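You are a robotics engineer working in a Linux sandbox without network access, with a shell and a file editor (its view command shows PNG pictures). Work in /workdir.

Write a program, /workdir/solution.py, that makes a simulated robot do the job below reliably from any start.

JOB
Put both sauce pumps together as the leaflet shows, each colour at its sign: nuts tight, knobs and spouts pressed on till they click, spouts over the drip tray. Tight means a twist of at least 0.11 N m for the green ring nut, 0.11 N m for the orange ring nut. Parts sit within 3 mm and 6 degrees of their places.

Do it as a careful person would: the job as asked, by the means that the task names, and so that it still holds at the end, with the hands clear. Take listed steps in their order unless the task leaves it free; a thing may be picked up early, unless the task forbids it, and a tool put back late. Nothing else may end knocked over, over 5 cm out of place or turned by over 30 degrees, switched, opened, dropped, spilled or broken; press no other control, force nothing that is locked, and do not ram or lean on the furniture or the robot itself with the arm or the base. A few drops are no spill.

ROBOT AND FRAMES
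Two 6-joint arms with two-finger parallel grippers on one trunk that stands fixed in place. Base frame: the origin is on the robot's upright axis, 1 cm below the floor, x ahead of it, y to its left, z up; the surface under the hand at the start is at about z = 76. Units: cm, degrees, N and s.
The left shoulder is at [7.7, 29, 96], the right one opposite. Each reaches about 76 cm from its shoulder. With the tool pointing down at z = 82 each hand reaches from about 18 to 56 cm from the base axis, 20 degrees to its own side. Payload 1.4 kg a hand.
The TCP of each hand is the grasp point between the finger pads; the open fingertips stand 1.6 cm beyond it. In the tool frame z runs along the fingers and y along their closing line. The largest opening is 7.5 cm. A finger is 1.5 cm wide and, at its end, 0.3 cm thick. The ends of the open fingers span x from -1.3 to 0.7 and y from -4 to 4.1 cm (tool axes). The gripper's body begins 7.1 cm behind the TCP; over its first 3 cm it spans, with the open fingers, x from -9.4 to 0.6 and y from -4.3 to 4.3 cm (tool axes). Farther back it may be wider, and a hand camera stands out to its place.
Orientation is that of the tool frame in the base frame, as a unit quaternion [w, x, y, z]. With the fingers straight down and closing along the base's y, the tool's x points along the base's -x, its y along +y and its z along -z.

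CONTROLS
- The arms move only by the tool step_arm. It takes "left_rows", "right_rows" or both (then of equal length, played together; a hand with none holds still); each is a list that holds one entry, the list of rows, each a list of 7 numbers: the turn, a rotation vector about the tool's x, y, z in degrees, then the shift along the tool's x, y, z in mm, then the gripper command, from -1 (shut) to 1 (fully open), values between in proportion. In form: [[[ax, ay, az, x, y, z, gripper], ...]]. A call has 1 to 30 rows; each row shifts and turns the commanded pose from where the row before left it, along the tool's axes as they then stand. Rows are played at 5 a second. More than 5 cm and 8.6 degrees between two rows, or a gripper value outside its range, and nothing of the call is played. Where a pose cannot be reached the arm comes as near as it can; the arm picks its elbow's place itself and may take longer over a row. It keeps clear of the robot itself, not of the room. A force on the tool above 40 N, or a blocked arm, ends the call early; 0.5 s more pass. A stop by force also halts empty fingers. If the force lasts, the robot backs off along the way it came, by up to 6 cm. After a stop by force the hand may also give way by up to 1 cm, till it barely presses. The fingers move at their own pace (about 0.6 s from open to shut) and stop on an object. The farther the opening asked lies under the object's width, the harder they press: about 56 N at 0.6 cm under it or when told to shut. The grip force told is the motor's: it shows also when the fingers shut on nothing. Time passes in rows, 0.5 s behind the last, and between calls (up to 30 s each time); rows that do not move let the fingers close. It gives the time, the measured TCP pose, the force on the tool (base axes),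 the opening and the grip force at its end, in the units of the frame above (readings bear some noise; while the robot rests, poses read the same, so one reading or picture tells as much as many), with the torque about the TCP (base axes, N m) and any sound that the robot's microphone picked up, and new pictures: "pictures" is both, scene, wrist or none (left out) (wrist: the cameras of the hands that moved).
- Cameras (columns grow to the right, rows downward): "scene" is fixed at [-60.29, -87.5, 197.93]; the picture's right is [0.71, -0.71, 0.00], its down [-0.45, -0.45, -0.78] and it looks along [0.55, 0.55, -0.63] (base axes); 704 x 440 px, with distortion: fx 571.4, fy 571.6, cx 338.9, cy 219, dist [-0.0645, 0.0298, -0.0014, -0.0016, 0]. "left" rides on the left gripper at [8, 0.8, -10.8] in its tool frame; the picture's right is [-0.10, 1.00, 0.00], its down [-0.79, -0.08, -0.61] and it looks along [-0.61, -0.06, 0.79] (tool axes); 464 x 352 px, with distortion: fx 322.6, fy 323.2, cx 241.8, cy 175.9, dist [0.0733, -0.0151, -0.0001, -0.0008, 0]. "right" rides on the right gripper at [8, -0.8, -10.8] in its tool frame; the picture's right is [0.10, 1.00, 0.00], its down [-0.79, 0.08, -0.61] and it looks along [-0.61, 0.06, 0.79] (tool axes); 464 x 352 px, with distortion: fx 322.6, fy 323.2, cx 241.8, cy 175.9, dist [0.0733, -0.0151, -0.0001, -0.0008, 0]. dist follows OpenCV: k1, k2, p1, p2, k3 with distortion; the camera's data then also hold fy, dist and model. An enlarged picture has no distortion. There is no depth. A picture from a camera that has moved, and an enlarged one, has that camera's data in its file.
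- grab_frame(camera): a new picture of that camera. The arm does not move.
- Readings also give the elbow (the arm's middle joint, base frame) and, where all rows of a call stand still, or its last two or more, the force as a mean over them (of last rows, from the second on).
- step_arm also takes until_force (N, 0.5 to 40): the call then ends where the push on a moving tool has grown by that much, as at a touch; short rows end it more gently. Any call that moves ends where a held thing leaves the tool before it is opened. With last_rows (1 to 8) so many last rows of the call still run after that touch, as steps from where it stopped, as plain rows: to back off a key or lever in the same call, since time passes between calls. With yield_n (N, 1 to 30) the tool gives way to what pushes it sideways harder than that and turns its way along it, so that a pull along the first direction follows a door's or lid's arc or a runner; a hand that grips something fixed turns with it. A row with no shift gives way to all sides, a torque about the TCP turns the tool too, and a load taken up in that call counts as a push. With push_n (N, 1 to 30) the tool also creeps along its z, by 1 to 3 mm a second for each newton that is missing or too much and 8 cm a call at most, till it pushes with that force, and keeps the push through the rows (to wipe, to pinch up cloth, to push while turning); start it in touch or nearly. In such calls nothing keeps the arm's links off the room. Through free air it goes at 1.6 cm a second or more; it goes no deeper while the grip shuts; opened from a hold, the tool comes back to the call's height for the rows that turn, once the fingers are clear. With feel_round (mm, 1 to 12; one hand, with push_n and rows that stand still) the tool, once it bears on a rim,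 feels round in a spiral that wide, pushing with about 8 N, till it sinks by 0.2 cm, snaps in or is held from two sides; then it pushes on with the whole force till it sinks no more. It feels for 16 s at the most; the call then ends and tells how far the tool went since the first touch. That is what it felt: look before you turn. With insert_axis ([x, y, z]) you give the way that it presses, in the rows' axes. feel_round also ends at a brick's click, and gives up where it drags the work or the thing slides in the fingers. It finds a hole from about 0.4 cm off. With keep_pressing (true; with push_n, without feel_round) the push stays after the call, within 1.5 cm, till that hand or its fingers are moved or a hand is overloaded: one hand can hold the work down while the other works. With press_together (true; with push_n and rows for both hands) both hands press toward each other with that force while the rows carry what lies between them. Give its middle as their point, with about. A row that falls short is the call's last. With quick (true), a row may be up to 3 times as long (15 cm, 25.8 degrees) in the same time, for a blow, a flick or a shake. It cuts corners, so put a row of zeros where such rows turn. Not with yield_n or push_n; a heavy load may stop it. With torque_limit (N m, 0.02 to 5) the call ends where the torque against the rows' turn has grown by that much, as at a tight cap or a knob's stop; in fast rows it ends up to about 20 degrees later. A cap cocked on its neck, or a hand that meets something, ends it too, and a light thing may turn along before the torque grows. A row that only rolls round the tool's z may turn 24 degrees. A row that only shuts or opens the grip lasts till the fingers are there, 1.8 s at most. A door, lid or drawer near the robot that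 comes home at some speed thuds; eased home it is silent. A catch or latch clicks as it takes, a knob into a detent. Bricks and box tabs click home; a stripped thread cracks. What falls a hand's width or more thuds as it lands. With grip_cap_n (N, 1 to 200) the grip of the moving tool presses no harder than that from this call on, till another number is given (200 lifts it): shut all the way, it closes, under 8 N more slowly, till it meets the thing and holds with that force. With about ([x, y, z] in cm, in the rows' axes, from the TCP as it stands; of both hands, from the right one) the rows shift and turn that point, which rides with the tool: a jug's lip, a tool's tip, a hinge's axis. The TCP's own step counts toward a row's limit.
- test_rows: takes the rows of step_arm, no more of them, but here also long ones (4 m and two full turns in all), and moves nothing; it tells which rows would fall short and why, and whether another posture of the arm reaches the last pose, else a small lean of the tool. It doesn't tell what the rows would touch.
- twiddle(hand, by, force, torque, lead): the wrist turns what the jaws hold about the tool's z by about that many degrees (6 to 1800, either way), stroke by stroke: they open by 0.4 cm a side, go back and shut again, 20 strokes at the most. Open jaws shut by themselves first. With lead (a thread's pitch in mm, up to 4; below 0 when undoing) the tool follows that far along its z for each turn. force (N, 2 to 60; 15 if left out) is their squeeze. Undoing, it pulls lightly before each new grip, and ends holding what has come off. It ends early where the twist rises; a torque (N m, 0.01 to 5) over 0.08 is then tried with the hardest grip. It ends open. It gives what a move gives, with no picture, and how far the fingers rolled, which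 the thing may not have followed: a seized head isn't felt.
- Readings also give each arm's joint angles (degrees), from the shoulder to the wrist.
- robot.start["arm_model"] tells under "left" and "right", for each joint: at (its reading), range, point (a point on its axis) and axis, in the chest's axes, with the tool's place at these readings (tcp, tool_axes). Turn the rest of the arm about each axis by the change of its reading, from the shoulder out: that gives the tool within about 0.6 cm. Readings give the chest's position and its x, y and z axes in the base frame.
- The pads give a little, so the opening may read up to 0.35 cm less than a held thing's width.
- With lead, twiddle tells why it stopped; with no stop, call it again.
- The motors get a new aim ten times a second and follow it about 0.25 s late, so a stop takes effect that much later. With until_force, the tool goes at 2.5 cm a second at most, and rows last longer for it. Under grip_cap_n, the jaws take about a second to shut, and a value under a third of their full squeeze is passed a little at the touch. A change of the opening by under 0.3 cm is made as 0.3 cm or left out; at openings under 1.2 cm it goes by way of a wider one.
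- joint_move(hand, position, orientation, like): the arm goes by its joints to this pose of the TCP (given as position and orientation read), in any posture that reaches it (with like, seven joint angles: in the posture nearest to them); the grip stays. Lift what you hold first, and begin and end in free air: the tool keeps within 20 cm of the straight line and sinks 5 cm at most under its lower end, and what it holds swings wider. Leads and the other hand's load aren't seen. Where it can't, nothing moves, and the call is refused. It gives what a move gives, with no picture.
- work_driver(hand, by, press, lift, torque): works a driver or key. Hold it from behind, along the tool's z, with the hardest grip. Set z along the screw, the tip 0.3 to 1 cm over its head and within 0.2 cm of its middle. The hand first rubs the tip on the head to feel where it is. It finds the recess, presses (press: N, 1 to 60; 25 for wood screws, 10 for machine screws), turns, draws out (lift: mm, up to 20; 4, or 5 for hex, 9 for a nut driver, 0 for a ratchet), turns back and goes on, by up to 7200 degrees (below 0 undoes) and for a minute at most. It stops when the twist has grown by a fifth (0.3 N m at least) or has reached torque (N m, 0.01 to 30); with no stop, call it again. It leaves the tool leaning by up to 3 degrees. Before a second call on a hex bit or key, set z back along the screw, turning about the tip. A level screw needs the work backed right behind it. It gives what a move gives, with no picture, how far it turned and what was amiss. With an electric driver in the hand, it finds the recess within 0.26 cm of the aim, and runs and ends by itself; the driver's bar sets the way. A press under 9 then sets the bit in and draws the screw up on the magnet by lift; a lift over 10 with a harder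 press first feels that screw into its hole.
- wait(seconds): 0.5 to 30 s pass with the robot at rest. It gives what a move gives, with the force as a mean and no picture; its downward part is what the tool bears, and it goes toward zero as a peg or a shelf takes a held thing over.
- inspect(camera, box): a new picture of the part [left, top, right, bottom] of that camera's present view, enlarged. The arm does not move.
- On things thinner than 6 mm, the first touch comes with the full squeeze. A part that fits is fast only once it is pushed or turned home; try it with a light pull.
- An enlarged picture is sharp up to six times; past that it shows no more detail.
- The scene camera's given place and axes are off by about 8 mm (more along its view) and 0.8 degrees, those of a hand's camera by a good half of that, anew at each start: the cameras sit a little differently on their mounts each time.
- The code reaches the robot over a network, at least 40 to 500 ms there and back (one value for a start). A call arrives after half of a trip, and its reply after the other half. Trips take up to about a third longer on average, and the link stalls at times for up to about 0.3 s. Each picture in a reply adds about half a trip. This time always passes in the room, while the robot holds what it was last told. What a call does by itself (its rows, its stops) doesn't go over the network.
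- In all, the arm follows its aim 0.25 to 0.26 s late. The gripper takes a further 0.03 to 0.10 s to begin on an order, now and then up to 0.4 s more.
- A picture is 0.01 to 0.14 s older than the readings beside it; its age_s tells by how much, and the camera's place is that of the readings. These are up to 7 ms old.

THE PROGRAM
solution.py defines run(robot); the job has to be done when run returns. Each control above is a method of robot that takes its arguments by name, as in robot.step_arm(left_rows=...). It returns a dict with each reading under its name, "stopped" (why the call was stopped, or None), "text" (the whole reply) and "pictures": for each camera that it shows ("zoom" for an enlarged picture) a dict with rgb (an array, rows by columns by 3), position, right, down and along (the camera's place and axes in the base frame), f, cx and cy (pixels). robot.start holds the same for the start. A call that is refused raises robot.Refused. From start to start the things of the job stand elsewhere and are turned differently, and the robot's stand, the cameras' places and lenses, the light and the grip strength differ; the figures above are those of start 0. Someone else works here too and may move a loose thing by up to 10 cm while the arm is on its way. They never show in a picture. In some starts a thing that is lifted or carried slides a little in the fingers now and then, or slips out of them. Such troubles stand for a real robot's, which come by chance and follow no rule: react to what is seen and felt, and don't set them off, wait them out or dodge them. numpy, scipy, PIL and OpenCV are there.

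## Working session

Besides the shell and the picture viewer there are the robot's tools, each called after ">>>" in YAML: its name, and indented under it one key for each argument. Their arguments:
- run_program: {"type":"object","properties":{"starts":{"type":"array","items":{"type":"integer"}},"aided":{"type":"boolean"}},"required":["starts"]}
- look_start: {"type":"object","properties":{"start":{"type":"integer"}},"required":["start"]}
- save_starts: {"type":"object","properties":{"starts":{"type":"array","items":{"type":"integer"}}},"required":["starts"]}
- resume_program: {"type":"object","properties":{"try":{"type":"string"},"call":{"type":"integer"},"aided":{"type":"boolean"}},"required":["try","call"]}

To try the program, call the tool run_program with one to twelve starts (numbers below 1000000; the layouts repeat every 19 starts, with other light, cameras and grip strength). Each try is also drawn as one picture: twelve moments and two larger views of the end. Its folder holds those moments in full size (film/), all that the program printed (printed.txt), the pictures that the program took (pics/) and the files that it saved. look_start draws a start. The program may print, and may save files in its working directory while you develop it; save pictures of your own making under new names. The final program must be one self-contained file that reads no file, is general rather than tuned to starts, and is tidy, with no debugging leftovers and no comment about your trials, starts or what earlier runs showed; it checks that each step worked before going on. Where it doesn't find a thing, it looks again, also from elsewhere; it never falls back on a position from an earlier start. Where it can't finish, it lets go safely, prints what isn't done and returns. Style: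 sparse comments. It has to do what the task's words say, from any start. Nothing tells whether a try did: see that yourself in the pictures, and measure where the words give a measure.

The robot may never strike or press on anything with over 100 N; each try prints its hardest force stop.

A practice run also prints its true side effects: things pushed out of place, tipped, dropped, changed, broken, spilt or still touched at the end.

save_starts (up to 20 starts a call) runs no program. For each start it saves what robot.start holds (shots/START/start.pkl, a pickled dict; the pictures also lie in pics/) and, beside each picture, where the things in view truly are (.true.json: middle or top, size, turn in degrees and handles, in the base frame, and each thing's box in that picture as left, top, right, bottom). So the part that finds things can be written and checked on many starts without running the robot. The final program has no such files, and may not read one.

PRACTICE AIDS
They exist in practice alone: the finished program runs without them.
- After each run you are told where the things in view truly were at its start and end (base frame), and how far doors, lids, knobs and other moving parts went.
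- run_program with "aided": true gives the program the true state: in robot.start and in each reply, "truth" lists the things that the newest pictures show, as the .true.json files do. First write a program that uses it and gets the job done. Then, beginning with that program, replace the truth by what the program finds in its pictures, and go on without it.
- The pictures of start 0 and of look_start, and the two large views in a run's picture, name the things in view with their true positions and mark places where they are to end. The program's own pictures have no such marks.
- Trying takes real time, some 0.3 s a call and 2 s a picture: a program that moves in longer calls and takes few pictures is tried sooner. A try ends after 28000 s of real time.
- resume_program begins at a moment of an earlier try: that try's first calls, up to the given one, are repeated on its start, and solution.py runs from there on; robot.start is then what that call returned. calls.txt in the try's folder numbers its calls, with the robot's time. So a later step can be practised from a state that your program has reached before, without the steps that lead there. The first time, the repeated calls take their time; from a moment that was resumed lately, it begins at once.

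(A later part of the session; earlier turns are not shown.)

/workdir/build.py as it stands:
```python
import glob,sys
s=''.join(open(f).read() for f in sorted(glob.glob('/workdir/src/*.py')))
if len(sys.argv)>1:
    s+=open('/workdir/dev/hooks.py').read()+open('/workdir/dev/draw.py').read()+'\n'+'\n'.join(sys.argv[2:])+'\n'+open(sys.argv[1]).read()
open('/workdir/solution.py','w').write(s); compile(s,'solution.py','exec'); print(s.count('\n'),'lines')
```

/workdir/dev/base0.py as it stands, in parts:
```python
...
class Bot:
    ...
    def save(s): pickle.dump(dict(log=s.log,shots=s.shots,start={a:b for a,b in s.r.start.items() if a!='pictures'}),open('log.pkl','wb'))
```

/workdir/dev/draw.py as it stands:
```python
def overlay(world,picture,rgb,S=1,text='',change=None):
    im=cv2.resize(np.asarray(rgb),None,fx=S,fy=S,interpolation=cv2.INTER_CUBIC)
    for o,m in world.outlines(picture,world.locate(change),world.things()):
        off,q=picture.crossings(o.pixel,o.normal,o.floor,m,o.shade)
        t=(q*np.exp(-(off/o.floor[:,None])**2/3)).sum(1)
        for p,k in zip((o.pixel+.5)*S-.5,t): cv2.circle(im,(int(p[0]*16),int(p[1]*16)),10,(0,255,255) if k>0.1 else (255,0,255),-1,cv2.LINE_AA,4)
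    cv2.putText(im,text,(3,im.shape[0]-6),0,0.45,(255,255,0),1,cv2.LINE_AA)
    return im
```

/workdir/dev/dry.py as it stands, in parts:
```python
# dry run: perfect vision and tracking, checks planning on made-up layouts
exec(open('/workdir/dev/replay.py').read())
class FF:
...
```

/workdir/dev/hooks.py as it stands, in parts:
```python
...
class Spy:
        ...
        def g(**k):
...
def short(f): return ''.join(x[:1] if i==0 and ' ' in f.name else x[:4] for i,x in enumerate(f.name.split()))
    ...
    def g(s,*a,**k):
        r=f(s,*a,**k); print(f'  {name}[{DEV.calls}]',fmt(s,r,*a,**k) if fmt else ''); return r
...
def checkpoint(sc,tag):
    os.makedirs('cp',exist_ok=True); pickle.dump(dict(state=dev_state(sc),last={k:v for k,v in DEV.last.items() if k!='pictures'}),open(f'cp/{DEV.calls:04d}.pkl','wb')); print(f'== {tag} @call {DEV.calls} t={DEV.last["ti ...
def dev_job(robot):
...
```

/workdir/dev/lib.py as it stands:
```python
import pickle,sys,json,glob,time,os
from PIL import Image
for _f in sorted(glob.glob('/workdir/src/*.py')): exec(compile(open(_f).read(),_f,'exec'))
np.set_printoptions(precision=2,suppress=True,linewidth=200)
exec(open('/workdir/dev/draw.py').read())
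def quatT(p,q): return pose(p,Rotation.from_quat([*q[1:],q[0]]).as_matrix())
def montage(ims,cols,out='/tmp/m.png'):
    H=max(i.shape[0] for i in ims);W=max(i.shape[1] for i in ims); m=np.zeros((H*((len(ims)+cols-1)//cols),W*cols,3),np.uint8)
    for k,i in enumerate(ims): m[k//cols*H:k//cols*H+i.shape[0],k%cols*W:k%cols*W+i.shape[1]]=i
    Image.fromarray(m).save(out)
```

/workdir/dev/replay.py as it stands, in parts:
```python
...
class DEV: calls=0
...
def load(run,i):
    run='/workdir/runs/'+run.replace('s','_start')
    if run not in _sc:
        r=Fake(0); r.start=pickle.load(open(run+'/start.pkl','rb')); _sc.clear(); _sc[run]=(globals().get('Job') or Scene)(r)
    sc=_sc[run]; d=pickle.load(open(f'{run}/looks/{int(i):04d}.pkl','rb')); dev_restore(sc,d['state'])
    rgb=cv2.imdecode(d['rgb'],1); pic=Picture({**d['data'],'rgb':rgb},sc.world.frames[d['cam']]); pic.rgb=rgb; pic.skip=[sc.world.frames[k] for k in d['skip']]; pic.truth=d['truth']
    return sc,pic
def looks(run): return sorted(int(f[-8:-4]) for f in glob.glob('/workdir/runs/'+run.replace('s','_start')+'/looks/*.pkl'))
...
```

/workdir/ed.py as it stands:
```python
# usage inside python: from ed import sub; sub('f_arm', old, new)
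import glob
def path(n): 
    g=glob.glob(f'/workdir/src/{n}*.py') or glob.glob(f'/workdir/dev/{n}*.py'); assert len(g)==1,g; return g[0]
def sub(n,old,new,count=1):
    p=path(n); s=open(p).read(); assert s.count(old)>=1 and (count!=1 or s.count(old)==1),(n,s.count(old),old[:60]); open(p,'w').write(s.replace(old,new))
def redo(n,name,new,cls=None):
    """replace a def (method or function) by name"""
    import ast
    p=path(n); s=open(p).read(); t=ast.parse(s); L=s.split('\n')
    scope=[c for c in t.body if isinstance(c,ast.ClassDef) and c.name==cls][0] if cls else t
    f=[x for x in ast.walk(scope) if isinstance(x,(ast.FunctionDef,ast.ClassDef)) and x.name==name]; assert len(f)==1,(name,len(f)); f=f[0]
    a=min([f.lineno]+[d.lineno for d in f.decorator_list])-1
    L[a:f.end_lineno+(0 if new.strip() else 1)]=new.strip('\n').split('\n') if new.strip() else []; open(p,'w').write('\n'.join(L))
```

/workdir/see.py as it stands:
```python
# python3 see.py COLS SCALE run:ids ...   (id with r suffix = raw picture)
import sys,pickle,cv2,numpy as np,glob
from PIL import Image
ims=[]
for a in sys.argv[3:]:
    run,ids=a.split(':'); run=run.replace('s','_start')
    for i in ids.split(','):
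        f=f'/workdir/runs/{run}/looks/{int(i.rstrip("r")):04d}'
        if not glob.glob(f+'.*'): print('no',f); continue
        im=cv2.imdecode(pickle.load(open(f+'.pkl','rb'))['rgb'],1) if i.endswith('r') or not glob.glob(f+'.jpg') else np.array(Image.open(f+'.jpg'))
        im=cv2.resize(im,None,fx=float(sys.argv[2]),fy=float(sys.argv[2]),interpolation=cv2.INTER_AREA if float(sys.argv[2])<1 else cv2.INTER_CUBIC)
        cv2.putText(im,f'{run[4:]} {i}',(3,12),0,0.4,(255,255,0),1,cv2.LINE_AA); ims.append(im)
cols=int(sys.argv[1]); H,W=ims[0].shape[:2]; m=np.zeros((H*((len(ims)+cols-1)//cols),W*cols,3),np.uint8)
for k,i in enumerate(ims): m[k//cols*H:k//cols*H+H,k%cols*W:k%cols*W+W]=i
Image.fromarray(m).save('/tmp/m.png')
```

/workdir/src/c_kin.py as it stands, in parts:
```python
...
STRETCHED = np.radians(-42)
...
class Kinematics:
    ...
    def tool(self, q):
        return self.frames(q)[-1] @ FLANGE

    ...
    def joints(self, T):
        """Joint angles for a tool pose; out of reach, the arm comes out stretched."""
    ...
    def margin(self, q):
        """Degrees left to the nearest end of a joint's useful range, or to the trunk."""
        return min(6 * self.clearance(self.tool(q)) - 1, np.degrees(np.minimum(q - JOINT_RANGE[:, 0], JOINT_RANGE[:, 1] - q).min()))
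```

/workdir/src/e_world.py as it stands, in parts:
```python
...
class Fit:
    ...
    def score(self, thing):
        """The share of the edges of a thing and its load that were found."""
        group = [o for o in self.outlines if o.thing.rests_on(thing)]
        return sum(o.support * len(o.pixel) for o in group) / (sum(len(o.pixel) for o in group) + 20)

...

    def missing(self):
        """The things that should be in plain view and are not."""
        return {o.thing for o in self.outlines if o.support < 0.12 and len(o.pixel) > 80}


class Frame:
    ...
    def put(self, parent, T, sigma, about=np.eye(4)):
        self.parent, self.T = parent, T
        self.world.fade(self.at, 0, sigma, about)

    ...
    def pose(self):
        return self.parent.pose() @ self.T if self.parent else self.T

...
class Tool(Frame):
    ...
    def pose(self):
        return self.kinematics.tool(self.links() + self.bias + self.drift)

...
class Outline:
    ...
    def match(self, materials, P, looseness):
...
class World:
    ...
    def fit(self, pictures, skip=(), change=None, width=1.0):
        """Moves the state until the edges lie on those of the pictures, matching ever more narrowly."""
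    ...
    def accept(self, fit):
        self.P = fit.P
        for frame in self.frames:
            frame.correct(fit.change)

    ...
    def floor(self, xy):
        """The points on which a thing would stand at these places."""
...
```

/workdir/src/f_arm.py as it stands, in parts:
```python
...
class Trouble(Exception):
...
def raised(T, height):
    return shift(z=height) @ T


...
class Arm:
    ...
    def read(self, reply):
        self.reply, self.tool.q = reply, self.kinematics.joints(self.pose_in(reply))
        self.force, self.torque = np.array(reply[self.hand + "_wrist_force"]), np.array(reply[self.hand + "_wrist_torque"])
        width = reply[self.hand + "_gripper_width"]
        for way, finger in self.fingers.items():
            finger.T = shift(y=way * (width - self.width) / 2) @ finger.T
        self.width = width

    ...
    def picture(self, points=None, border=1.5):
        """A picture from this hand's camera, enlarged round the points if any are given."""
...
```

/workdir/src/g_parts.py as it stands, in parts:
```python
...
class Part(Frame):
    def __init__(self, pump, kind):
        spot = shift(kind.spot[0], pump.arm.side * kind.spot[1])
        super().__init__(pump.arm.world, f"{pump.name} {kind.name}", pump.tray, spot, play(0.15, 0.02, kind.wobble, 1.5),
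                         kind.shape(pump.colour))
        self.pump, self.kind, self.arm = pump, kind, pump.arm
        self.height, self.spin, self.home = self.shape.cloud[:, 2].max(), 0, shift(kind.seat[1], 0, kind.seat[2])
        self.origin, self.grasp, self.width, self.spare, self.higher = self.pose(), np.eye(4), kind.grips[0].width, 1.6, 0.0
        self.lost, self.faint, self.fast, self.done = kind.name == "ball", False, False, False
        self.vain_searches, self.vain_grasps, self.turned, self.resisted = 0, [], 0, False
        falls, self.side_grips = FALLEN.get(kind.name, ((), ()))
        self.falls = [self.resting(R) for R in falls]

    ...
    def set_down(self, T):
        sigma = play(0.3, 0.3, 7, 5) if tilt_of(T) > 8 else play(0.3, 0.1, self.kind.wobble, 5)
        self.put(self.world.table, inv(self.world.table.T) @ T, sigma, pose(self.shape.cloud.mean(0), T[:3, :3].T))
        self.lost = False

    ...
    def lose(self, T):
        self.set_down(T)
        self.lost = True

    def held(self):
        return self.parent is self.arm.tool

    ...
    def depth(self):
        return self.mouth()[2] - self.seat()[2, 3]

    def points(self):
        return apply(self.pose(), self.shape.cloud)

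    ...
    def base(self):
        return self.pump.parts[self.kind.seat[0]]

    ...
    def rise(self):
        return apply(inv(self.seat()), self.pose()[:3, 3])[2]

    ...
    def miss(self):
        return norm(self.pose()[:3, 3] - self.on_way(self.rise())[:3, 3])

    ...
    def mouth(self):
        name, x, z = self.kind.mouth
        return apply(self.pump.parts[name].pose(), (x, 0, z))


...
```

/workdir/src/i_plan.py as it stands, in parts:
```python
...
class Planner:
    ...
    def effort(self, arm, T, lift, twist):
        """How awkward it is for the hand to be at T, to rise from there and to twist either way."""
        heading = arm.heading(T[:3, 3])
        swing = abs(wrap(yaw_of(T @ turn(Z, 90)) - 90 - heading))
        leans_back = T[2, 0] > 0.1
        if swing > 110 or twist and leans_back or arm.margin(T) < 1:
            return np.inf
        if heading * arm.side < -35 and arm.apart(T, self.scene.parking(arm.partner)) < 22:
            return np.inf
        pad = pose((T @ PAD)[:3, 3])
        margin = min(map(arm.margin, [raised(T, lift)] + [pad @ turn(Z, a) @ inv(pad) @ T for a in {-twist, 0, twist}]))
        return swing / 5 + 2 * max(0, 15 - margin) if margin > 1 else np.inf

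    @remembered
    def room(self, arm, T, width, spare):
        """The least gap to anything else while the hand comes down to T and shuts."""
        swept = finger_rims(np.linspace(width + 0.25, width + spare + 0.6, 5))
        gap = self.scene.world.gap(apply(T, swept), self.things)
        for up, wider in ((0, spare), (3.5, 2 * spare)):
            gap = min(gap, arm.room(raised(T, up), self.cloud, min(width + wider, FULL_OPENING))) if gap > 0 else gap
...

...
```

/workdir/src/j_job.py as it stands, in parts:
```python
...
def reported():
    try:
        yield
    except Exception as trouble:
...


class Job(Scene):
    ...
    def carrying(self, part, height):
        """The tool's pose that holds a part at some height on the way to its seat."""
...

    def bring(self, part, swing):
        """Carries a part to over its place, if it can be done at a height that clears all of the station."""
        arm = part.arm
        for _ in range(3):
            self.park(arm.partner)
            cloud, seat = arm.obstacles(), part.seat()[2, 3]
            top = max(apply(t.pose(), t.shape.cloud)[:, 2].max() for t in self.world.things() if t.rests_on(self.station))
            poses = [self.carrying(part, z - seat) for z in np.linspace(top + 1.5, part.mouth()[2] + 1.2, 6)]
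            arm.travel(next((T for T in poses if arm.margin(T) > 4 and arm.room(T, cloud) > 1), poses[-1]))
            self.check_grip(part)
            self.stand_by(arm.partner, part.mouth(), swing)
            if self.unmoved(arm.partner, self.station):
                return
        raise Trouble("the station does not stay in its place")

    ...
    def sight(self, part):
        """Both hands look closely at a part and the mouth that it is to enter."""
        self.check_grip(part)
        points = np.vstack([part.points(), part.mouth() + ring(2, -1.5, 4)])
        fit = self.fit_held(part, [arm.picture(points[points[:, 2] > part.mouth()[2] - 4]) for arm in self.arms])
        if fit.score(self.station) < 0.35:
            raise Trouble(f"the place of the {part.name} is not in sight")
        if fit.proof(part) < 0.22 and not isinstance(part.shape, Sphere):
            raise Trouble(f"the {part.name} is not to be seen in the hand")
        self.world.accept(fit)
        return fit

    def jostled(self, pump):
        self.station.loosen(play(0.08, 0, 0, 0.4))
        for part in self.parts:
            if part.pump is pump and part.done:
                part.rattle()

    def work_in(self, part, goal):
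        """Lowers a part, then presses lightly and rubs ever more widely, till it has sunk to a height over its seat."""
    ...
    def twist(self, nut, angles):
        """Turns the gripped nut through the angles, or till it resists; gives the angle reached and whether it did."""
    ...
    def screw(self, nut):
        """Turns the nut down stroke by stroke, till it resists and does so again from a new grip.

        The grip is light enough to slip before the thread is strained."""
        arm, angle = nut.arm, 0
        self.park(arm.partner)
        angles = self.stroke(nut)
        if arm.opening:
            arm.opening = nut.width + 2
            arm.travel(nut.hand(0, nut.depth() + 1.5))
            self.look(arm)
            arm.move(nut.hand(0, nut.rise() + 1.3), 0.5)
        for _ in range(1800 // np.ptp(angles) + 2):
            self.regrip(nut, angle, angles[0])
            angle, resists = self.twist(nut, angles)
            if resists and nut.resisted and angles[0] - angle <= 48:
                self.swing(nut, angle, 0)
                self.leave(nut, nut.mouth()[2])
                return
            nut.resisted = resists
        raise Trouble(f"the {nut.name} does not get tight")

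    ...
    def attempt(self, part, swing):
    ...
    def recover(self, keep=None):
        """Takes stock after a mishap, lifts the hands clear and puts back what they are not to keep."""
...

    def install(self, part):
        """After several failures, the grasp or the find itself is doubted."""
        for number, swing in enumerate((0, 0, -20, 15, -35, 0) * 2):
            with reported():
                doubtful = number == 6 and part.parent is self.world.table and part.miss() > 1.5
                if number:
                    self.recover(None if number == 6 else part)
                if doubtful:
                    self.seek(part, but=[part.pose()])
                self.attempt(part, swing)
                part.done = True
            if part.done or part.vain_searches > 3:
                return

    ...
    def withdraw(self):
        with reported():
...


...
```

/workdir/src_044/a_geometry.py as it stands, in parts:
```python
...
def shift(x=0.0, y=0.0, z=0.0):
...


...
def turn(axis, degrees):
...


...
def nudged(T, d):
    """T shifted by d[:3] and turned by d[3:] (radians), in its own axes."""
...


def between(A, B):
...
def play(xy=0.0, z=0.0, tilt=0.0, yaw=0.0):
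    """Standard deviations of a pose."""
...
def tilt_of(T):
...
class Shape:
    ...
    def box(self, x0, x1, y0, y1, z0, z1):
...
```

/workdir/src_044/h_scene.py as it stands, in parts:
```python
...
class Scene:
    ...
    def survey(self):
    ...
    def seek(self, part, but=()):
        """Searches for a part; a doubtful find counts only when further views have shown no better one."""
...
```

```bash
cd /workdir && python3 see.py 3 1 055s12:187,188,193,194,193r,194r; grep -n "def lid_shape" -A18 src/b_shapes.py; grep -n "def finger_shape" -A22 src/b_shapes.py; grep -h "to_seat.*\(lid\|jar\)" runs/0[45][45]*/printed.txt | cut -c1-130; grep -n "POCKET_X" src/b_shapes.py | head -2
```

```text
71:def lid_shape(colour):
72-    s = Shape(colour)
73-    plate = -6.1, 6.1, -2.9, 2.9
74-    s.floor(*plate, 0.72, 1.5)
75-    s.box(-5.5, 5.5, -2.3, 2.3, 0, 0.72)
76-    s.frame(*plate, 0.72)
77-    s.frame(*plate, 1.5)
78-    s.posts(*plate, 0.72, 1.5)
79-    s.hole(1.56, 1.5, HOLE_X)
80-    for x in (HOLE_X - 2.4, HOLE_X + 2.1):
81-        s.box(x, x + 0.3, -2, 2, 1.5, 1.9)
82-    s.cylinder(1.18, 1.5, 2.8, SOCKET_X)
83-    s.circle(1.18, 1.5, SOCKET_X)
84-    s.circle(1.18, 2.8, SOCKET_X)
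85-    return s
86-
87-
88-def barrel_shape(colour):
89-    s = Shape()
181:def finger_shape(side):
182-    def section(x0, x1, thick, z):
183-        return corners(x0, x1, 0, side * thick, z)
184-
185-    s = Shape()
186-    s.body(section(-0.75, 0.65, 0.3, 1.6), section(-4.1, 0.8, 0.8, -2.1))
187-    s.body(section(-4.1, 0.8, 0.8, -2.1), section(-7.2, 0.9, 1.8, -4.7))
188-    s.body(section(-7.2, 0.9, 1.8, -4.7), section(-9.3, 0.9, 2.1, -5.4), section(-9.3, 0.9, 2.4, -6.4))
189-    s.shade, s.fringe = -side, 0.3
190-    outline = np.array([[0.76, 0.64, -1.1], [0.65, 0.26, 1.6], [0.65, 0, 1.6], [-0.75, 0, 1.6], [-2.4, 0.05, -0.2]])
191-    for a, b in zip(outline * [1, side, 1], outline[1:] * [1, side, 1]):
192-        s.line(a, b, 0.1)
193-    return s
194-
195-
196-def hand_shape():
197-    s = Shape()
198-    s.fringe = 0.5
199-    s.box(-9.4, 0.8, -4.3, 4.3, -8.2, -6.2)
200-    s.cylinder(3.0, -15, -8.2, -4.4, outline=False)
201-    s.box(-2, 8, -1.8, 1.8, -13, -11.4)
202-    s.body(ring(1.6, -2, 8, 8.8, -11.6)[:, [0, 2, 1]], ring(1.6, 2, 8, 8.8, -11.6)[:, [0, 2, 1]])
203-    s.cylinder(7.0, -20, -14.5, -4.4, outline=False)
  to_seat[59] green jar left cost 24 lean 15 pad [-2.5  0.   6.6] goal [50.56  4.44 76.29] yaw 4.8 tilt 0.0
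  to_seat[72] green jar left cost 23 lean 15 pad [-2.5  0.   6.6] goal [50.53  4.49 76.25] yaw 4.9 tilt 0.0
  to_seat[102] orange jar right cost 29 lean 20 pad [-2.5  0.   6.6] goal [51.19 -4.95 76.3 ] yaw 4.3 tilt 0.0
  to_seat[132] green lid left cost 17 lean 20 pad [-0.8  0.   1.5] goal [50.61  4.64 84.15] yaw 4.4 tilt 0.1
  to_seat[162] orange lid right cost 18 lean 15 pad [-2.4  0.   1.5] goal [51.38 -4.84 84.11] yaw 4.7 tilt 0.2
  to_seat[59] green jar left cost 17 lean 15 pad [-2.5  0.   6.6] goal [41.68 23.26 75.52] yaw 3.2 tilt 0.0
  to_seat[91] orange jar right cost 44 lean 30 pad [-2.5  0.   6.6] goal [42.19 13.64 75.71] yaw 3.3 tilt 0.0
  to_seat[124] green lid left cost 11 lean 15 pad [-0.8  0.   1.5] goal [41.69 23.16 83.19] yaw 3.1 tilt 0.2
  to_seat[137] green lid left cost 9 lean 15 pad [-0.8  0.   1.5] goal [41.7  23.17 83.22] yaw 3.1 tilt 0.2
  to_seat[160] orange lid right cost 38 lean 35 pad [-0.8  0.   1.5] goal [42.16 13.64 83.24] yaw 3.3 tilt 0.2
  to_seat[52] green jar left cost 30 lean 20 pad [-2.5  0.   6.6] goal [43.73  6.48 76.47] yaw 5.1 tilt 0.0
  to_seat[78] orange jar right cost 29 lean 15 pad [2.5 0.  6.6] goal [44.5  -3.02 76.61] yaw -175.3 tilt 0.0
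  to_seat[104] green lid left cost 26 lean 20 pad [-2.4  0.   1.5] goal [43.82  6.57 84.34] yaw 4.7 tilt 0.2
  to_seat[130] orange lid right cost 15 lean 20 pad [-0.8  0.   1.5] goal [44.49 -2.97 84.35] yaw 4.9 tilt 0.2
  to_seat[51] green jar left cost 23 lean 20 pad [-2.5  0.   6.6] goal [53.77 11.36 75.13] yaw -2.0 tilt 0.0
  to_seat[78] orange jar right cost 37 lean 25 pad [-2.5  0.   6.6] goal [53.37  1.89 75.21] yaw -2.3 tilt 0.0
  to_seat[104] green lid left cost 23 lean 20 pad [-2.4  0.   1.5] goal [53.84 11.35 82.96] yaw -2.0 tilt 0.0
  to_seat[129] orange lid right cost 29 lean 30 pad [-0.8  0.   1.5] goal [53.32  1.97 82.98] yaw -2.2 tilt 0.1
  to_seat[49] green jar left cost 22 lean 15 pad [-2.5  0.   6.6] goal [48.71  3.52 75.39] yaw -2.6 tilt 0.0
  to_seat[75] orange jar right cost 22 lean 15 pad [-2.5  0.   6.6] goal [48.22 -5.96 75.46] yaw -2.8 tilt 0.0
  to_seat[103] green lid left cost 15 lean 20 pad [-0.8  0.   1.5] goal [48.84  3.71 83.22] yaw -2.6 tilt 0.1
  to_seat[128] orange lid right cost 11 lean 15 pad [-0.8  0.   1.5] goal [48.27 -5.89 83.2 ] yaw -3.1 tilt 0.2
  to_seat[78] green jar left cost 18 lean 15 pad [-2.5  0.   6.6] goal [53.17 14.11 76.15] yaw 1.5 tilt 0.0
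  to_seat[91] green jar left cost 23 lean 20 pad [-2.5  0.   6.6] goal [53.16 14.08 76.18] yaw 1.5 tilt 0.0
  to_seat[122] orange jar right cost 44 lean 35 pad [-2.5  0.   6.6] goal [53.4   4.53 76.15] yaw 1.3 tilt 0.0
  to_seat[153] green lid left cost 15 lean 20 pad [-0.8  0.   1.5] goal [53.33 14.24 83.9 ] yaw 1.5 tilt 0.1
  to_seat[179] orange lid right cost 33 lean 35 pad [-0.8  0.   1.5] goal [53.46  4.65 83.93] yaw 1.7 tilt 0.1
  to_seat[58] green jar left cost 23 lean 20 pad [-2.5  0.   6.6] goal [55.78 18.45 75.37] yaw 6.0 tilt 0.0
  to_seat[83] orange jar right cost 53 lean 45 pad [-2.5  0.   6.6] goal [56.78  9.   75.38] yaw 6.1 tilt 0.0
  to_seat[120] green lid left cost 14 lean 20 pad [-0.8  0.   1.5] goal [55.87 18.54 83.14] yaw 6.1 tilt 0.2
  to_seat[141] green lid left cost 14 lean 20 pad [-0.8  0.   1.5] goal [55.85 18.53 83.16] yaw 6.1 tilt 0.2
  to_seat[166] orange lid right cost 54 lean 40 pad [-4.   0.   1.5] goal [56.88  8.98 83.19] yaw 5.9 tilt 0.2
  to_seat[83] green jar left cost 22 lean 20 pad [-2.5  0.   6.6] goal [51.77 11.74 75.93] yaw -5.8 tilt 0.0
  to_seat[120] orange jar right cost 37 lean 25 pad [-2.5  0.   6.6] goal [50.85  2.19 76.04] yaw -6.2 tilt 0.0
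  to_seat[145] green lid left cost 22 lean 20 pad [-2.4  0.   1.5] goal [51.97 11.81 83.73] yaw -6.2 tilt 0.0
  to_seat[178] orange lid right cost 31 lean 30 pad [-0.8  0.   1.5] goal [50.86  2.34 83.72] yaw -6.2 tilt 0.1
  to_seat[56] green jar left cost 25 lean 15 pad [-2.5  0.   6.6] goal [46.11  5.54 75.13] yaw 6.9 tilt 0.0
  to_seat[85] orange jar right cost 20 lean 15 pad [-2.5  0.   6.6] goal [47.21 -3.93 75.12] yaw 6.5 tilt 0.0
  to_seat[111] green lid left cost 22 lean 15 pad [-2.4  0.   1.5] goal [46.26  5.39 82.91] yaw 6.4 tilt 0.1
  to_seat[140] orange lid right cost 10 lean 15 pad [-0.8  0.   1.5] goal [47.26 -3.93 82.86] yaw 6.4 tilt 0.1
  to_seat[91] green jar left cost 23 lean 20 pad [-2.5  0.   6.6] goal [55.13 15.26 75.82] yaw 2.9 tilt 0.0
  to_seat[115] orange jar right cost 44 lean 35 pad [-2.5  0.   6.6] goal [55.52  5.82 75.85] yaw 3.0 tilt 0.0
  to_seat[129] orange jar right cost 69 lean 35 pad [-2.5  0.   6.6] goal [55.53  5.8  75.96] yaw 3.0 tilt 0.0
  to_seat[160] green lid left cost 14 lean 20 pad [-0.8  0.   1.5] goal [55.14 15.5  83.88] yaw 3.1 tilt 0.1
  to_seat[185] orange lid right cost 38 lean 40 pad [-0.8  0.   1.5] goal [55.67  5.88 83.93] yaw 3.2 tilt 0.1
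3:POCKET_X, POCKET_Y, HOLE_X, SOCKET_X = 3.4, 4.8, 2.2, -4.0
17:        pocket = POCKET_X - 6.5, POCKET_X + 6.5, y - 3.3, y + 3.3
```

View /tmp/m.png

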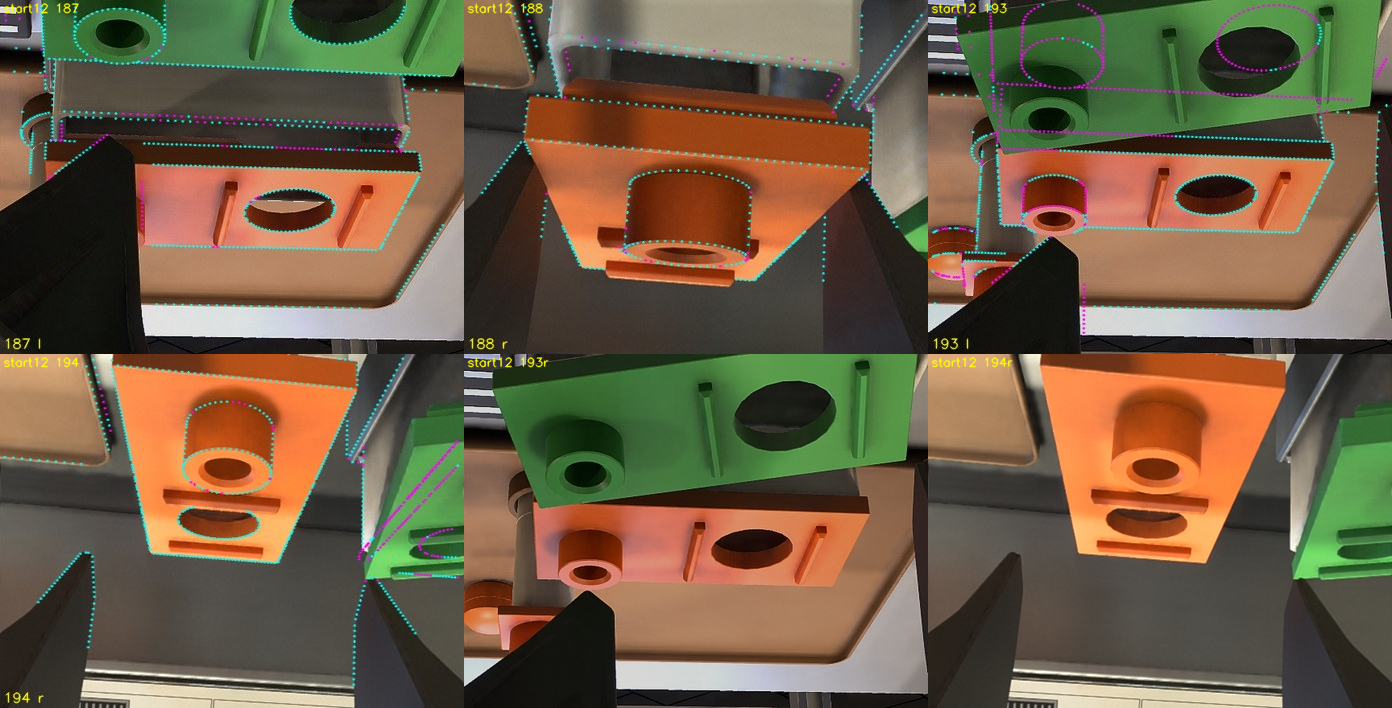

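```bash
cd /workdir && cat > /tmp/t2.py <<'EOF'
exec(open('/workdir/dev/replay.py').read())
r='055s12'
for calls in ([193,194],[205],[206,207],[210,211],[217,218]):
    pics=[]
    for c in calls: sc,pic=load(r,c); pics.append(pic)
    p=sc.parts[2]; best=None
    for dz,yaw,dy,dx,tilt in itertools.product((0.7,),(-10,0,10),(-0.8,0,0.8),(0,),(0,6,-6)):
        p.put(p.base(),p.home@shift(dx,dy,dz)@turn(Z,yaw)@turn(Y,tilt),play(0.5,0.4,5,6)); f=sc.world.fit(pics)
        if not best or f.score(p)>best[0]: best=f.score(p),nudged(p.T,f.change[p.at])
    print(calls,round(best[0],2),np.round(between(p.home,best[1])*[1,1,1,57.3,57.3,57.3],2))
sc,_=load(r,188); p=sc.parts[3]; arm=p.arm; g=sc.parts[2]
for h in (0,1,2,3,4): print(h,arm.room(sc.carrying(p,h),g.points(),7.0,False))
EOF
python3 /tmp/t2.py; python3 - <<'EOF'
from PIL import Image
a=Image.open('/workdir/runs/055_start12/film/04_355s.png'); b=Image.open('/workdir/runs/055_start12/film/05_554s.png'); print(a.size)
m=Image.new('RGB',(a.width*2,a.height)); m.paste(a,(0,0)); m.paste(b,(a.width,0)); m.save('/tmp/m.png')
EOF
```

```text
[193, 194] 0.81 [-0.51 -1.21  0.63 -5.14  2.86 12.63]
[205] 0.71 [-0.37 -0.49  0.29 -5.16  2.37 11.91]
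[206, 207] 0.77 [-0.53 -1.15  0.6  -4.94  2.76 11.96]
[210, 211] 0.77 [-0.47 -1.19  0.57 -4.83  2.2  12.21]
[217, 218] 0.77 [-0.27 -1.03  0.59 -4.74  2.41 10.46]
0 2.7570285386138367
1 2.856474744680659
2 2.9559209507474846
3 3.0
4 3.0
(640, 400)
```

View /tmp/m.png

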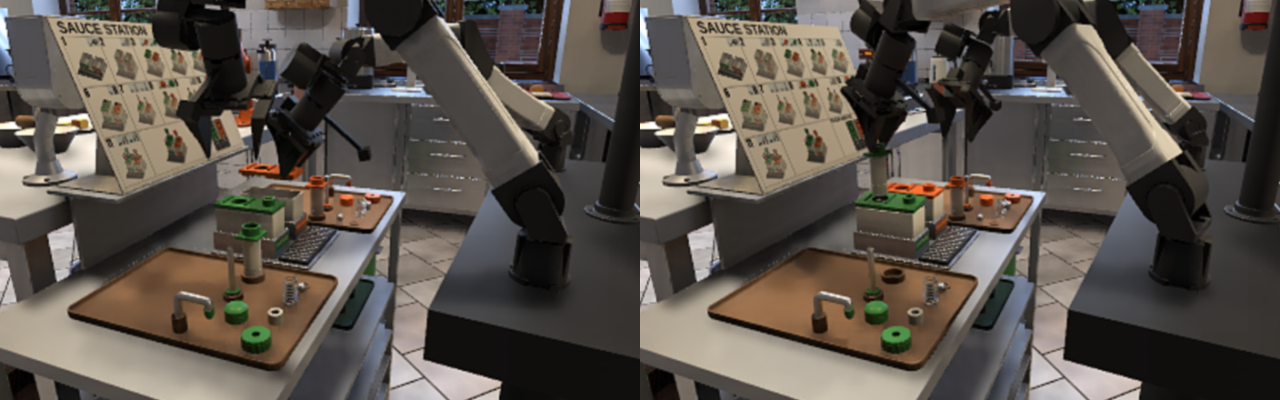

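```bash
cd /workdir && python3 - <<'EOF'
import re,glob,collections,numpy as np
names=['jar','lid','barr','ball','spri','pist','nut','coll','knob','spou']
order=[c+n for n in names for c in 'go']
S=collections.defaultdict(list)
for f in sorted(glob.glob('runs/04[45]*/printed.txt')+glob.glob('runs/055*/printed.txt')):
    done=[]; cur=None; looks=[]
    for l in open(f):
        m=re.match(r'== (\w)\w+ (\w+) @',l)
        if m: done=order[:order.index(m[1]+m[2][:4])]
        m=re.match(r'\s+look (\d+) . x\S+ (.*)',l)
        if m: looks.append((int(m[1]),dict((a,int(b)) for a,b in re.findall(r'(\w+):(\d+)',m[2]))))
        if re.match(r'\s+(sight|check_seat)\[',l):
            for d in done:
                v=[x[1][d] for x in looks[-2:] if d in x[1]]
                if v: S[d[1:]].append((max(v),len(v),f[5:16].replace('_start','s').strip('/'),looks[-1][0]))
for k,v in S.items():
    print(k,len(v),np.percentile([x[0] for x in v],[5,50])); print('  ',' '.join(f'{a}/{b}@{c}:{d}' for a,b,c,d in sorted(v)[:22]))
EOF
awk '/== green barrel/,/== orange barrel/' runs/055_start12/printed.txt | grep "look" | grep -o "look [0-9]* . \|glid:[0-9]*" | tr '\n' ' ' | sed 's/look //g;s/glid//g' | cut -c1-700
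```

```text
jar 987 [42.3 62. ]
   2/1@044s41:567 11/1@044s40:196 18/1@045s9:427 21/1@045s11:389 21/1@055s12:194 22/1@045s9:998 24/1@055s14:155 26/1@045s9:421 27/1@055s12:343 31/1@044s41:475 32/1@055s12:222 32/2@055s12:347 33/1@044s40:847 33/1@044s41:995 33/1@045s11:394 34/1@044s41:175 35/1@055s12:211 35/1@055s12:218 35/1@055s12:305 36/1@045s8:791 36/1@055s12:207 36/1@055s12:338
lid 1106 [65.25 83.  ]
   20/2@055s12:194 23/2@055s12:291 26/2@055s12:326 27/2@055s12:297 30/2@055s12:229 31/2@055s12:218 31/2@055s12:239 31/2@055s12:319 32/2@055s12:211 32/2@055s12:236 33/2@055s12:274 34/2@055s12:222 35/2@055s12:207 36/2@055s12:278 43/2@055s12:330 44/2@055s12:343 45/2@055s12:268 45/2@055s12:286 46/2@055s12:338 48/2@055s12:305 48/2@055s12:527 49/2@044s41:567
barr 868 [43. 73.]
   18/2@045s10:313 25/1@055s13:884 27/2@045s10:318 28/1@045s11:230 29/1@045s9:827 30/1@055s12:961 31/2@055s12:527 32/1@055s13:528 32/1@055s15:771 32/2@055s12:521 33/1@044s40:766 33/1@045s9:866 36/1@045s9:817 36/1@055s13:531 36/1@055s15:433 37/1@044s40:757 37/1@055s12:591 38/1@045s9:821 38/1@055s12:950 38/1@055s14:699 39/1@044s40:717 39/1@045s9:871
pist 444 [28.15 72.  ]
   0/1@055s12:713 0/1@055s12:721 4/1@055s12:717 8/1@044s40:838 9/1@045s11:834 9/1@055s13:1012 15/1@045s8:474 16/1@044s40:820 17/1@045s8:734 17/1@055s13:1083 18/1@045s9:940 19/1@055s12:698 19/1@055s14:769 20/1@045s8:586 20/1@045s8:612 20/1@055s13:1034 21/1@055s15:888 23/1@044s40:862 24/1@055s12:1109 25/1@044s40:909 25/1@055s14:832 27/1@045s8:774
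nut 405 [53.2 71. ]
   34/1@055s14:816 36/1@044s40:886 37/1@055s14:819 38/1@044s40:891 43/1@055s15:856 45/1@055s13:869 48/1@055s13:932 50/1@055s13:878 51/1@044s41:860 51/1@045s9:961 51/1@055s12:954 51/1@055s13:874 52/1@045s11:814 52/1@055s12:950 53/1@044s41:951 53/1@045s9:944 53/1@055s13:937 53/2@044s40:880 53/2@044s40:909 53/2@045s8:771 53/2@055s13:1053 54/1@044s40:785
coll 257 [55. 73.]
   32/1@044s41:1035 39/1@044s41:1041 40/1@044s41:1047 46/2@044s40:847 50/1@045s8:774 50/2@044s41:998 53/1@045s9:944 53/1@055s13:1059 54/1@055s15:791 54/2@044s41:991 54/2@044s41:995 55/1@044s40:844 55/1@055s14:769 55/2@055s15:893 56/2@055s12:1091 57/1@045s9:841 57/1@055s12:1095 58/1@044s40:880 58/1@044s41:991 58/1@055s13:1063 58/2@045s11:834 58/2@045s9:940
knob 148 [53. 68.]
   28/1@045s11:838 35/1@044s40:886 39/1@044s40:847 41/1@044s40:891 48/1@055s13:1059 51/1@044s40:844 53/1@044s40:891 53/1@045s8:774 53/1@055s13:1059 53/1@055s13:1063 55/1@044s40:886 55/1@055s13:1063 55/2@044s41:958 57/1@055s13:1034 57/2@055s15:856 57/2@055s15:938 58/1@045s8:771 58/1@055s13:1053 58/1@055s14:777 58/2@055s14:813 58/2@055s15:932 59/1@044s40:880
spou 35 [64.4 70. ]
   63/1@044s41:1060 63/1@045s11:894 65/1@045s11:879 65/2@044s41:1029 65/2@045s11:873 67/1@044s40:909 67/1@044s41:1041 67/1@045s8:791 67/2@044s40:880 68/1@045s8:774 69/1@044s41:1035 69/1@044s41:1047 69/1@045s9:982 70/1@044s40:886 70/1@044s40:891 70/1@045s9:998 70/1@055s13:1059 70/1@055s13:1063 70/1@055s14:832 71/1@045s9:979 71/1@055s13:1053 72/1@055s13:1083
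197 l  :8 199 l  :5 205 r  :47 206 l  :1 207 r  :35 210 l  :5 211 r  :32 217 l  :3 218 r  :31 221 l  :5 222 r  :34 228 l  :1 229 r  :30 235 l  :3 236 r  :32 238 l  :1 239 r  :31 245 l  :54 246 r  :30 253 r  :40 254 l  :57 255 r  :30 259 l  :67 260 r  :20 267 l  :45 268 r  :27 273 l  :33 274 r  :24 277 l  :36 278 r  :24 285 l  :45 286 r  :27 290 l  :16 291 r  :23 296 l  :14 297 r  :27 304 l  :48 305 r  :24 312 r  :41 313 l  :58 314 r  :35 318 l  :22 319 r  :31 325 l  :23 326 r  :26 329 l  :43 330 r  :29 337 l  :46 338 r  :21 342 l  :32 343 r  :44 346 l  :51 347 r  :53 352 l  :79 353 r  :85 
```

```bash
cd /workdir && python3 - <<'EOF'
import re,glob
for f in sorted(glob.glob('runs/055*/printed.txt')):
    out=None
    for l in open(f):
        m=re.match(r'== (\w)\w+ (\w+) @',l)
        if m:
            if out: print(out)
            out=f[5:16]+' '+m[1]+': ' if m[2]=='nut' else None; side=0 if m[1]=='g' else 1
        if out is None: continue
        if 'Mz' in l: out+=l.split()[1+side].lstrip('0')+' '
        if 'stroke[' in l: out+=l.split(']',1)[1].strip()+' '
        if 'twist[' in l: w=l.split(); out+=f"({w[4].lstrip('0')}{'T'+w[1] if w[2]=='True' else ''}) "
        if 'Trouble' in l: out+='SLIP '
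EOF
grep -n "def jar_shape" -A16 src/b_shapes.py; grep -n "def floor" -A6 src/a_geometry.py; grep -n "def lies" -A3 src/*.py
```

```text
055_start12 g: [ 48 -56] (.86) (.78) (.69) (.60) (.51) (.42) (.33) (.24) (.16) (.07) .38 (.02T-16) .19 .49 (.00T16) 
055_start12 o: [ 24 -24] (.89) (.84) (.80) (.76) (.71) (.67) (.63) (.59) (.56) (.51) (.47) (.43) (.39) (.34) (.31) (.27) (.23) (.19) (.15) (.10) (.07) (.02) .18 .26 (.00) .3 (.00T8) .34 (.00T8) 
055_start13 g: [ 64 -64] (.84) (.73) (.62) (.51) (.40) (.29) (.18) (.07) .22 .26 SLIP [ 64 -56] .35 (.04T48) .18 .29 SLIP [ 64 -56] .28 SLIP [ 64 -64] .19 .18 SLIP [ 64 -64] .38 (.00T48) 
055_start13 o: [ 40 -48] (.87) (.80) (.72) (.64) (.57) (.49) (.41) (.34) (.27) (.19) (.12) (.05) .2 .38 (.02T-8) .39 (.00T24) 
055_start14 g: [ 72 -88] (.81) (.68) (.54) (.40) (.27) (.13) .23 .48 (.01T-72) .29 SLIP [ 72 -80] .32 (.00T40) 
055_start14 o: [ 64 -80] (.83) (.71) (.59) (.47) (.35) (.23) (.11) .22 .46 (.01T-48) .46 (.00T48) 
055_start15 g: [ 48 -56] (.86) (.77) (.68) (.59) (.50) (.41) (.32) (.24) (.15) (.06) .22 .4 (.01T-16) .54 .26 (.00T16) 
055_start15 o: [ 32 -24] (.88) (.83) (.78) (.73) (.68) (.64) (.59) (.55) (.50) (.45) (.40) (.35) (.30) (.25) (.21) (.17) (.13) (.08) (.03) .22 .49 (.00T-16) .4 (.00T16) 
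56:def jar_shape(colour):
57-    s = Shape(GREY, 0.25)
58-    s.walls(-6, 6, -2.8, 2.8, 0, 8.5, 0.3, 0.2)
59-    s.box(-5.8, 5.8, -2.6, 2.6, 0, 8.3)
60-    for foot in corners(-5.72, 5.72, -2.52, 2.52, 0):
61-        s.limbs(s.spread(foot, foot + 8.5 * Z, 0.4), Z, 0.28)
62-    s.shade = 1
63-    s.frame(-6, 6, -2.8, 2.8, 8.5, 0.4)
64-    s.shade = -1
65-    s.frame(-5.7, 5.7, -2.5, 2.5, 8.5, 0.3)
66-    s.shade, s.slack = 0, 0.06
67-    s.frame(-6, 6, -2.8, 2.8, 0.12, 0.5)
68-    return s
69-
70-
71-def lid_shape(colour):
72-    s = Shape(colour)
203:    def floor(self, x0, x1, y0, y1, z0, z1):
204-        self.box(x0, x1, y0, y1, z0, z1)
205-        self.floors.append(((x0, y0), (x1, y1), z1))
206-
207-    def walls(self, x0, x1, y0, y1, z0, z1, thick, short=0.0):
208-        self.box(x0, x0 + thick, y0 + short, y1 - short, z0, z1)
209-        self.box(x1 - thick, x1, y0 + short, y1 - short, z0, z1)
src/a_geometry.py:91:def lies(T):
src/a_geometry.py-92-    return tilt_of(T) > 50
src/a_geometry.py-93-
src/a_geometry.py-94-
```

```bash
cd /workdir && rm -rf src_055 && cp -r src src_055 && cat > e.py <<'EOF'
from ed import *
sub('b_shapes','s.box(-5.8, 5.8, -2.6, 2.6, 0, 8.3)','s.floor(-5.8, 5.8, -2.6, 2.6, 0, 8.3)')
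sub('g_parts','''        sigma = play(0.3, 0.3, 7, 5) if tilt_of(T) > 8 else play(0.3, 0.1, self.kind.wobble, 5)
''','''        unsteady = tilt_of(T) > 8 or T[2, 3] > self.world.table.T[2, 3] + 4
        sigma = play(0.3, 0.3, 7, 5) if unsteady else play(0.3, 0.1, self.kind.wobble, 5)
''')
sub('g_parts','''        self.vain_searches, self.vain_grasps, self.turned, self.resisted = 0, [], 0, False
''','''        self.attempts, self.doubts, self.vain_searches, self.vain_grasps, self.turned, self.resisted = 0, 0, 0, [], 0, False
''')
sub('g_parts','''    def held(self):
''','''    def hopeless(self):
        return self.attempts > 11 or self.vain_searches > 3

    def held(self):
''')
sub('e_world','''    def missing(self):
''','''    def doubts(self, thing):
        """Whether a thing that should be in plain view shows badly in every picture."""
        return max((o.support for o in self.outlines if o.thing is thing and len(o.pixel) > 80), default=1) < 0.38

    def missing(self):
''')
sub('j_job','''        self.world.accept(fit)
        return fit

    def jostled(self''','''        self.check_earlier(fit)
        self.world.accept(fit)
        return fit

    def check_earlier(self, fit):
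        """A jar or lid with nothing on it yet may have been shifted since it was put in."""
        for part in {part.pump: part for part in self.parts if part.done}.values():
            if part.kind.name in ("jar", "lid") and fit.doubts(part) and part.doubts < 2:
                part.done, part.doubts = False, part.doubts + 1
                part.lose(part.pose())
                raise Trouble(f"the {part.name} is no longer in its place")

    def jostled(self''')
sub('j_job','''            angle, resists = self.twist(nut, angles)
            if resists and nut.resisted and angles[0] - angle <= 48:
''','''            # near the thread's end, it also counts as resisting when the fingers slide off
            resisted_before, nut.resisted = nut.resisted, nut.rise() < 0.2
            angle, nut.resisted = self.twist(nut, angles)
            if resisted_before and nut.resisted and angles[0] - angle <= 48:
''')
sub('j_job','''            nut.resisted = resists
''','')
sub('j_job','''    def bring(self, part, swing):
''','''    def handy(self, part):
        """Whether a part, as it now sits in the fingers, can still be lifted over its mouth."""
        return part.held() and part.arm.margin(self.carrying(part, part.depth() + 1)) > -1

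    def bring(self, part, swing):
''')
redo('j_job','install','''
    def install(self, part):
        """After several failures, the grasp or the find itself is doubted."""
        number, part.attempts = part.attempts, part.attempts + 1
        doubtful = number == 6 and part.parent is self.world.table and part.miss() > 1.5
        if number:
            self.recover(part if self.handy(part) and number != 6 else None)
        if doubtful:
            self.seek(part, but=[part.pose()])
        self.attempt(part, (0, 0, -20, 15, -35, 0)[number % 6])
        part.done = True
''')
sub('j_job','''        for part in self.parts:
            self.install(part)
            if not (part.done or part.fast):
                return
''','''        while (todo := [part for part in self.parts if not (part.done or part.fast and part.hopeless())]) and not todo[0].hopeless():
            with reported():
                self.install(todo[0])
''')
sub('i_plan','''        return swing / 5 + 2 * max(0, 15 - margin) if margin > 1 else np.inf
''','''        stretch = np.degrees(STRETCHED - arm.tool.joints(raised(T, lift))[2]) + 6
        return swing / 5 + 2 * max(0, 15 - margin) + 0.6 * max(0, stretch) if margin > 1 else np.inf
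''')
EOF
python3 e.py; cat > dev/x_first.py <<'EOF'
def run(robot):
    try:
        sc=dev_job(robot)
        if 'FROM' not in globals(): sc.survey()
        exec(globals().get('PRE',''))
        last=None
        while (todo := [p for p in sc.parts[:B] if not (p.done or p.fast and p.hopeless())]) and not todo[0].hopeless():
            if todo[0] is not last: last=todo[0]; checkpoint(sc,last.name)
            with reported(): sc.install(last)
        checkpoint(sc,'end')
    except Exception: traceback.print_exc(file=sys.stdout)
    try: sc.withdraw()
    except Exception: traceback.print_exc(file=sys.stdout)
    print('real',time.time()-DEV.t0); print(' '*3000)
EOF
python3 build.py dev/x_first.py 'A,B=0,20'
cat > /tmp/t3.py <<'EOF'
exec(open('/workdir/dev/replay.py').read())
import re
for f in sorted(glob.glob('/workdir/runs/04[45]*/printed.txt')+glob.glob('/workdir/runs/055*/printed.txt')):
    r=f.split('/')[3].replace('_start','s'); out=[]
    for c,name in re.findall(r'sight\[(\d+)\] (\w+ (?:jar|lid|barrel))',open(f).read())[:30]:
        c=int(c); pics=[]
        if name=='green jar': continue
        for k in (c-1,c): sc,pic=load(r,k); pics.append(pic)
        fit=sc.world.fit(pics)
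        for p in {p.pump:p for p in sc.parts if p.done}.values():
            if p.kind.name in('jar','lid'):
                v=[(round(o.support*100),len(o.pixel)) for o in fit.outlines if o.thing is p and len(o.pixel)>80]
                if v: out.append((max(v),short(p),c))
    print(r,sorted(out)[:5])
EOF
timeout 550 python3 /tmp/t3.py
```

```text
2312 lines
044s40 [((49, 116), 'ojar', 188), ((50, 128), 'ojar', 183), ((54, 126), 'ojar', 156), ((57, 189), 'gjar', 156), ((58, 129), 'ojar', 152)]
044s41 [((54, 133), 'ojar', 184), ((55, 130), 'ojar', 181), ((62, 190), 'gjar', 154), ((70, 281), 'ojar', 175), ((74, 221), 'gjar', 151)]
045s10 [((51, 168), 'ojar', 154), ((60, 177), 'gjar', 124), ((66, 183), 'ojar', 149), ((66, 206), 'gjar', 119), ((80, 297), 'ojar', 145)]
045s11 [((52, 189), 'gjar', 123), ((55, 128), 'ojar', 148), ((57, 132), 'ojar', 154), ((68, 219), 'gjar', 119), ((74, 407), 'olid', 209)]
045s8 [((63, 177), 'gjar', 122), ((63, 190), 'gjar', 118), ((64, 187), 'ojar', 146), ((71, 415), 'olid', 189), ((79, 297), 'ojar', 142)]
045s9 [((55, 174), 'ojar', 199), ((57, 188), 'ojar', 196), ((65, 190), 'gjar', 171), ((67, 210), 'gjar', 168), ((72, 375), 'olid', 274)]
055s12 [((20, 371), 'glid', 260), ((23, 374), 'glid', 291), ((24, 374), 'glid', 274), ((24, 374), 'glid', 278), ((27, 381), 'glid', 297)]
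055s13 [((58, 192), 'ojar', 197), ((62, 181), 'gjar', 172), ((65, 98), 'ojar', 167), ((67, 206), 'gjar', 161), ((71, 346), 'olid', 255)]
055s14 [((63, 185), 'ojar', 164), ((66, 189), 'gjar', 134), ((68, 185), 'ojar', 161), ((71, 192), 'gjar', 131), ((72, 187), 'gjar', 126)]
055s15 [((55, 177), 'gjar', 179), ((57, 190), 'gjar', 175), ((58, 175), 'ojar', 203), ((70, 378), 'olid', 251), ((72, 384), 'olid', 247)]
```

```bash
cd /workdir && python3 build.py dev/x_first.py 'A,B=0,5' 'FROM="055s12",194'; cat dev/dry.py | head -50
```

```text
2313 lines
# dry run: perfect vision and tracking, checks planning on made-up layouts
exec(open('/workdir/dev/replay.py').read())
class FF:
    outlines=[]
    def missing(s): return set()
    def score(s,t): return 1
    def proof(s,t): return 0 if t.rests_on(CUR.station) and t.kind.fixing=='sinks' else 1
World.fit=Scene.fit=lambda *a,**k:FF(); World.accept=lambda *a:None; Arm.picture=lambda *a,**k:None
Part.gripped=lambda s:True; Job.press=lambda s,p:setattr(p,'fast',True) or True
LOG=[]
def screw(s,nut):
    s.park(nut.arm.partner); a=s.stroke(nut); nut.T=nut.home
    if np.ptp(a)<70: LOG.append(f'{nut.name[0]}stroke{np.ptp(a)}')
Job.screw=screw
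_take=Job.take
def take(s,part,plan):
    if plan.cost>85 or plan.arm is not part.pump.arm: LOG.append(f'{short(part)}:{plan.arm.hand[0]}{180-tilt_of(plan.grasp):.0f}/{plan.cost:.0f}')
    _take(s,part,plan)
Job.take=take
_so=Planner.to_stopover
def so(s):
    t=time.time(); r=_so(s); LOG.append(f'RELAY {short(s.part)} {time.time()-t:.0f}s'); return r
Planner.to_stopover=so
def dry(x,y,yaw,moves={}):
    global CUR
    sc=CUR=Job(Fake(0)); LOG.clear()
    sc.station.parent.T=shift(x,y,-0.2)@turn(Z,yaw); sc.station.lost=False
    for p in sc.pumps: p.tray.lost=False
    for p in sc.parts: p.lost=False
    for a in sc.arms: FRICTION[:]=0; FRICTION_PER_CM[:]=0; a.move(tool_pose((27,a.side*27,104),0,12))
    for i,T in moves.items(): sc.parts[i].T=sc.parts[i].T@T
    for p in sc.parts:
        try: sc.attempt(p,0)
        except Trouble as e:
            LOG.append(f'FAIL {p.name}: {e}'); p.put(p.base(),p.home,play())
            for a in sc.arms: a.opening=5; a.move(tool_pose((27,a.side*32,104),0,12))
        p.done=True
    sc.withdraw(); print((x,y,yaw),*LOG,flush=True)
if __name__=='__main__':
    for a in sys.argv[1:]: t=time.time(); dry(*eval(a))
```

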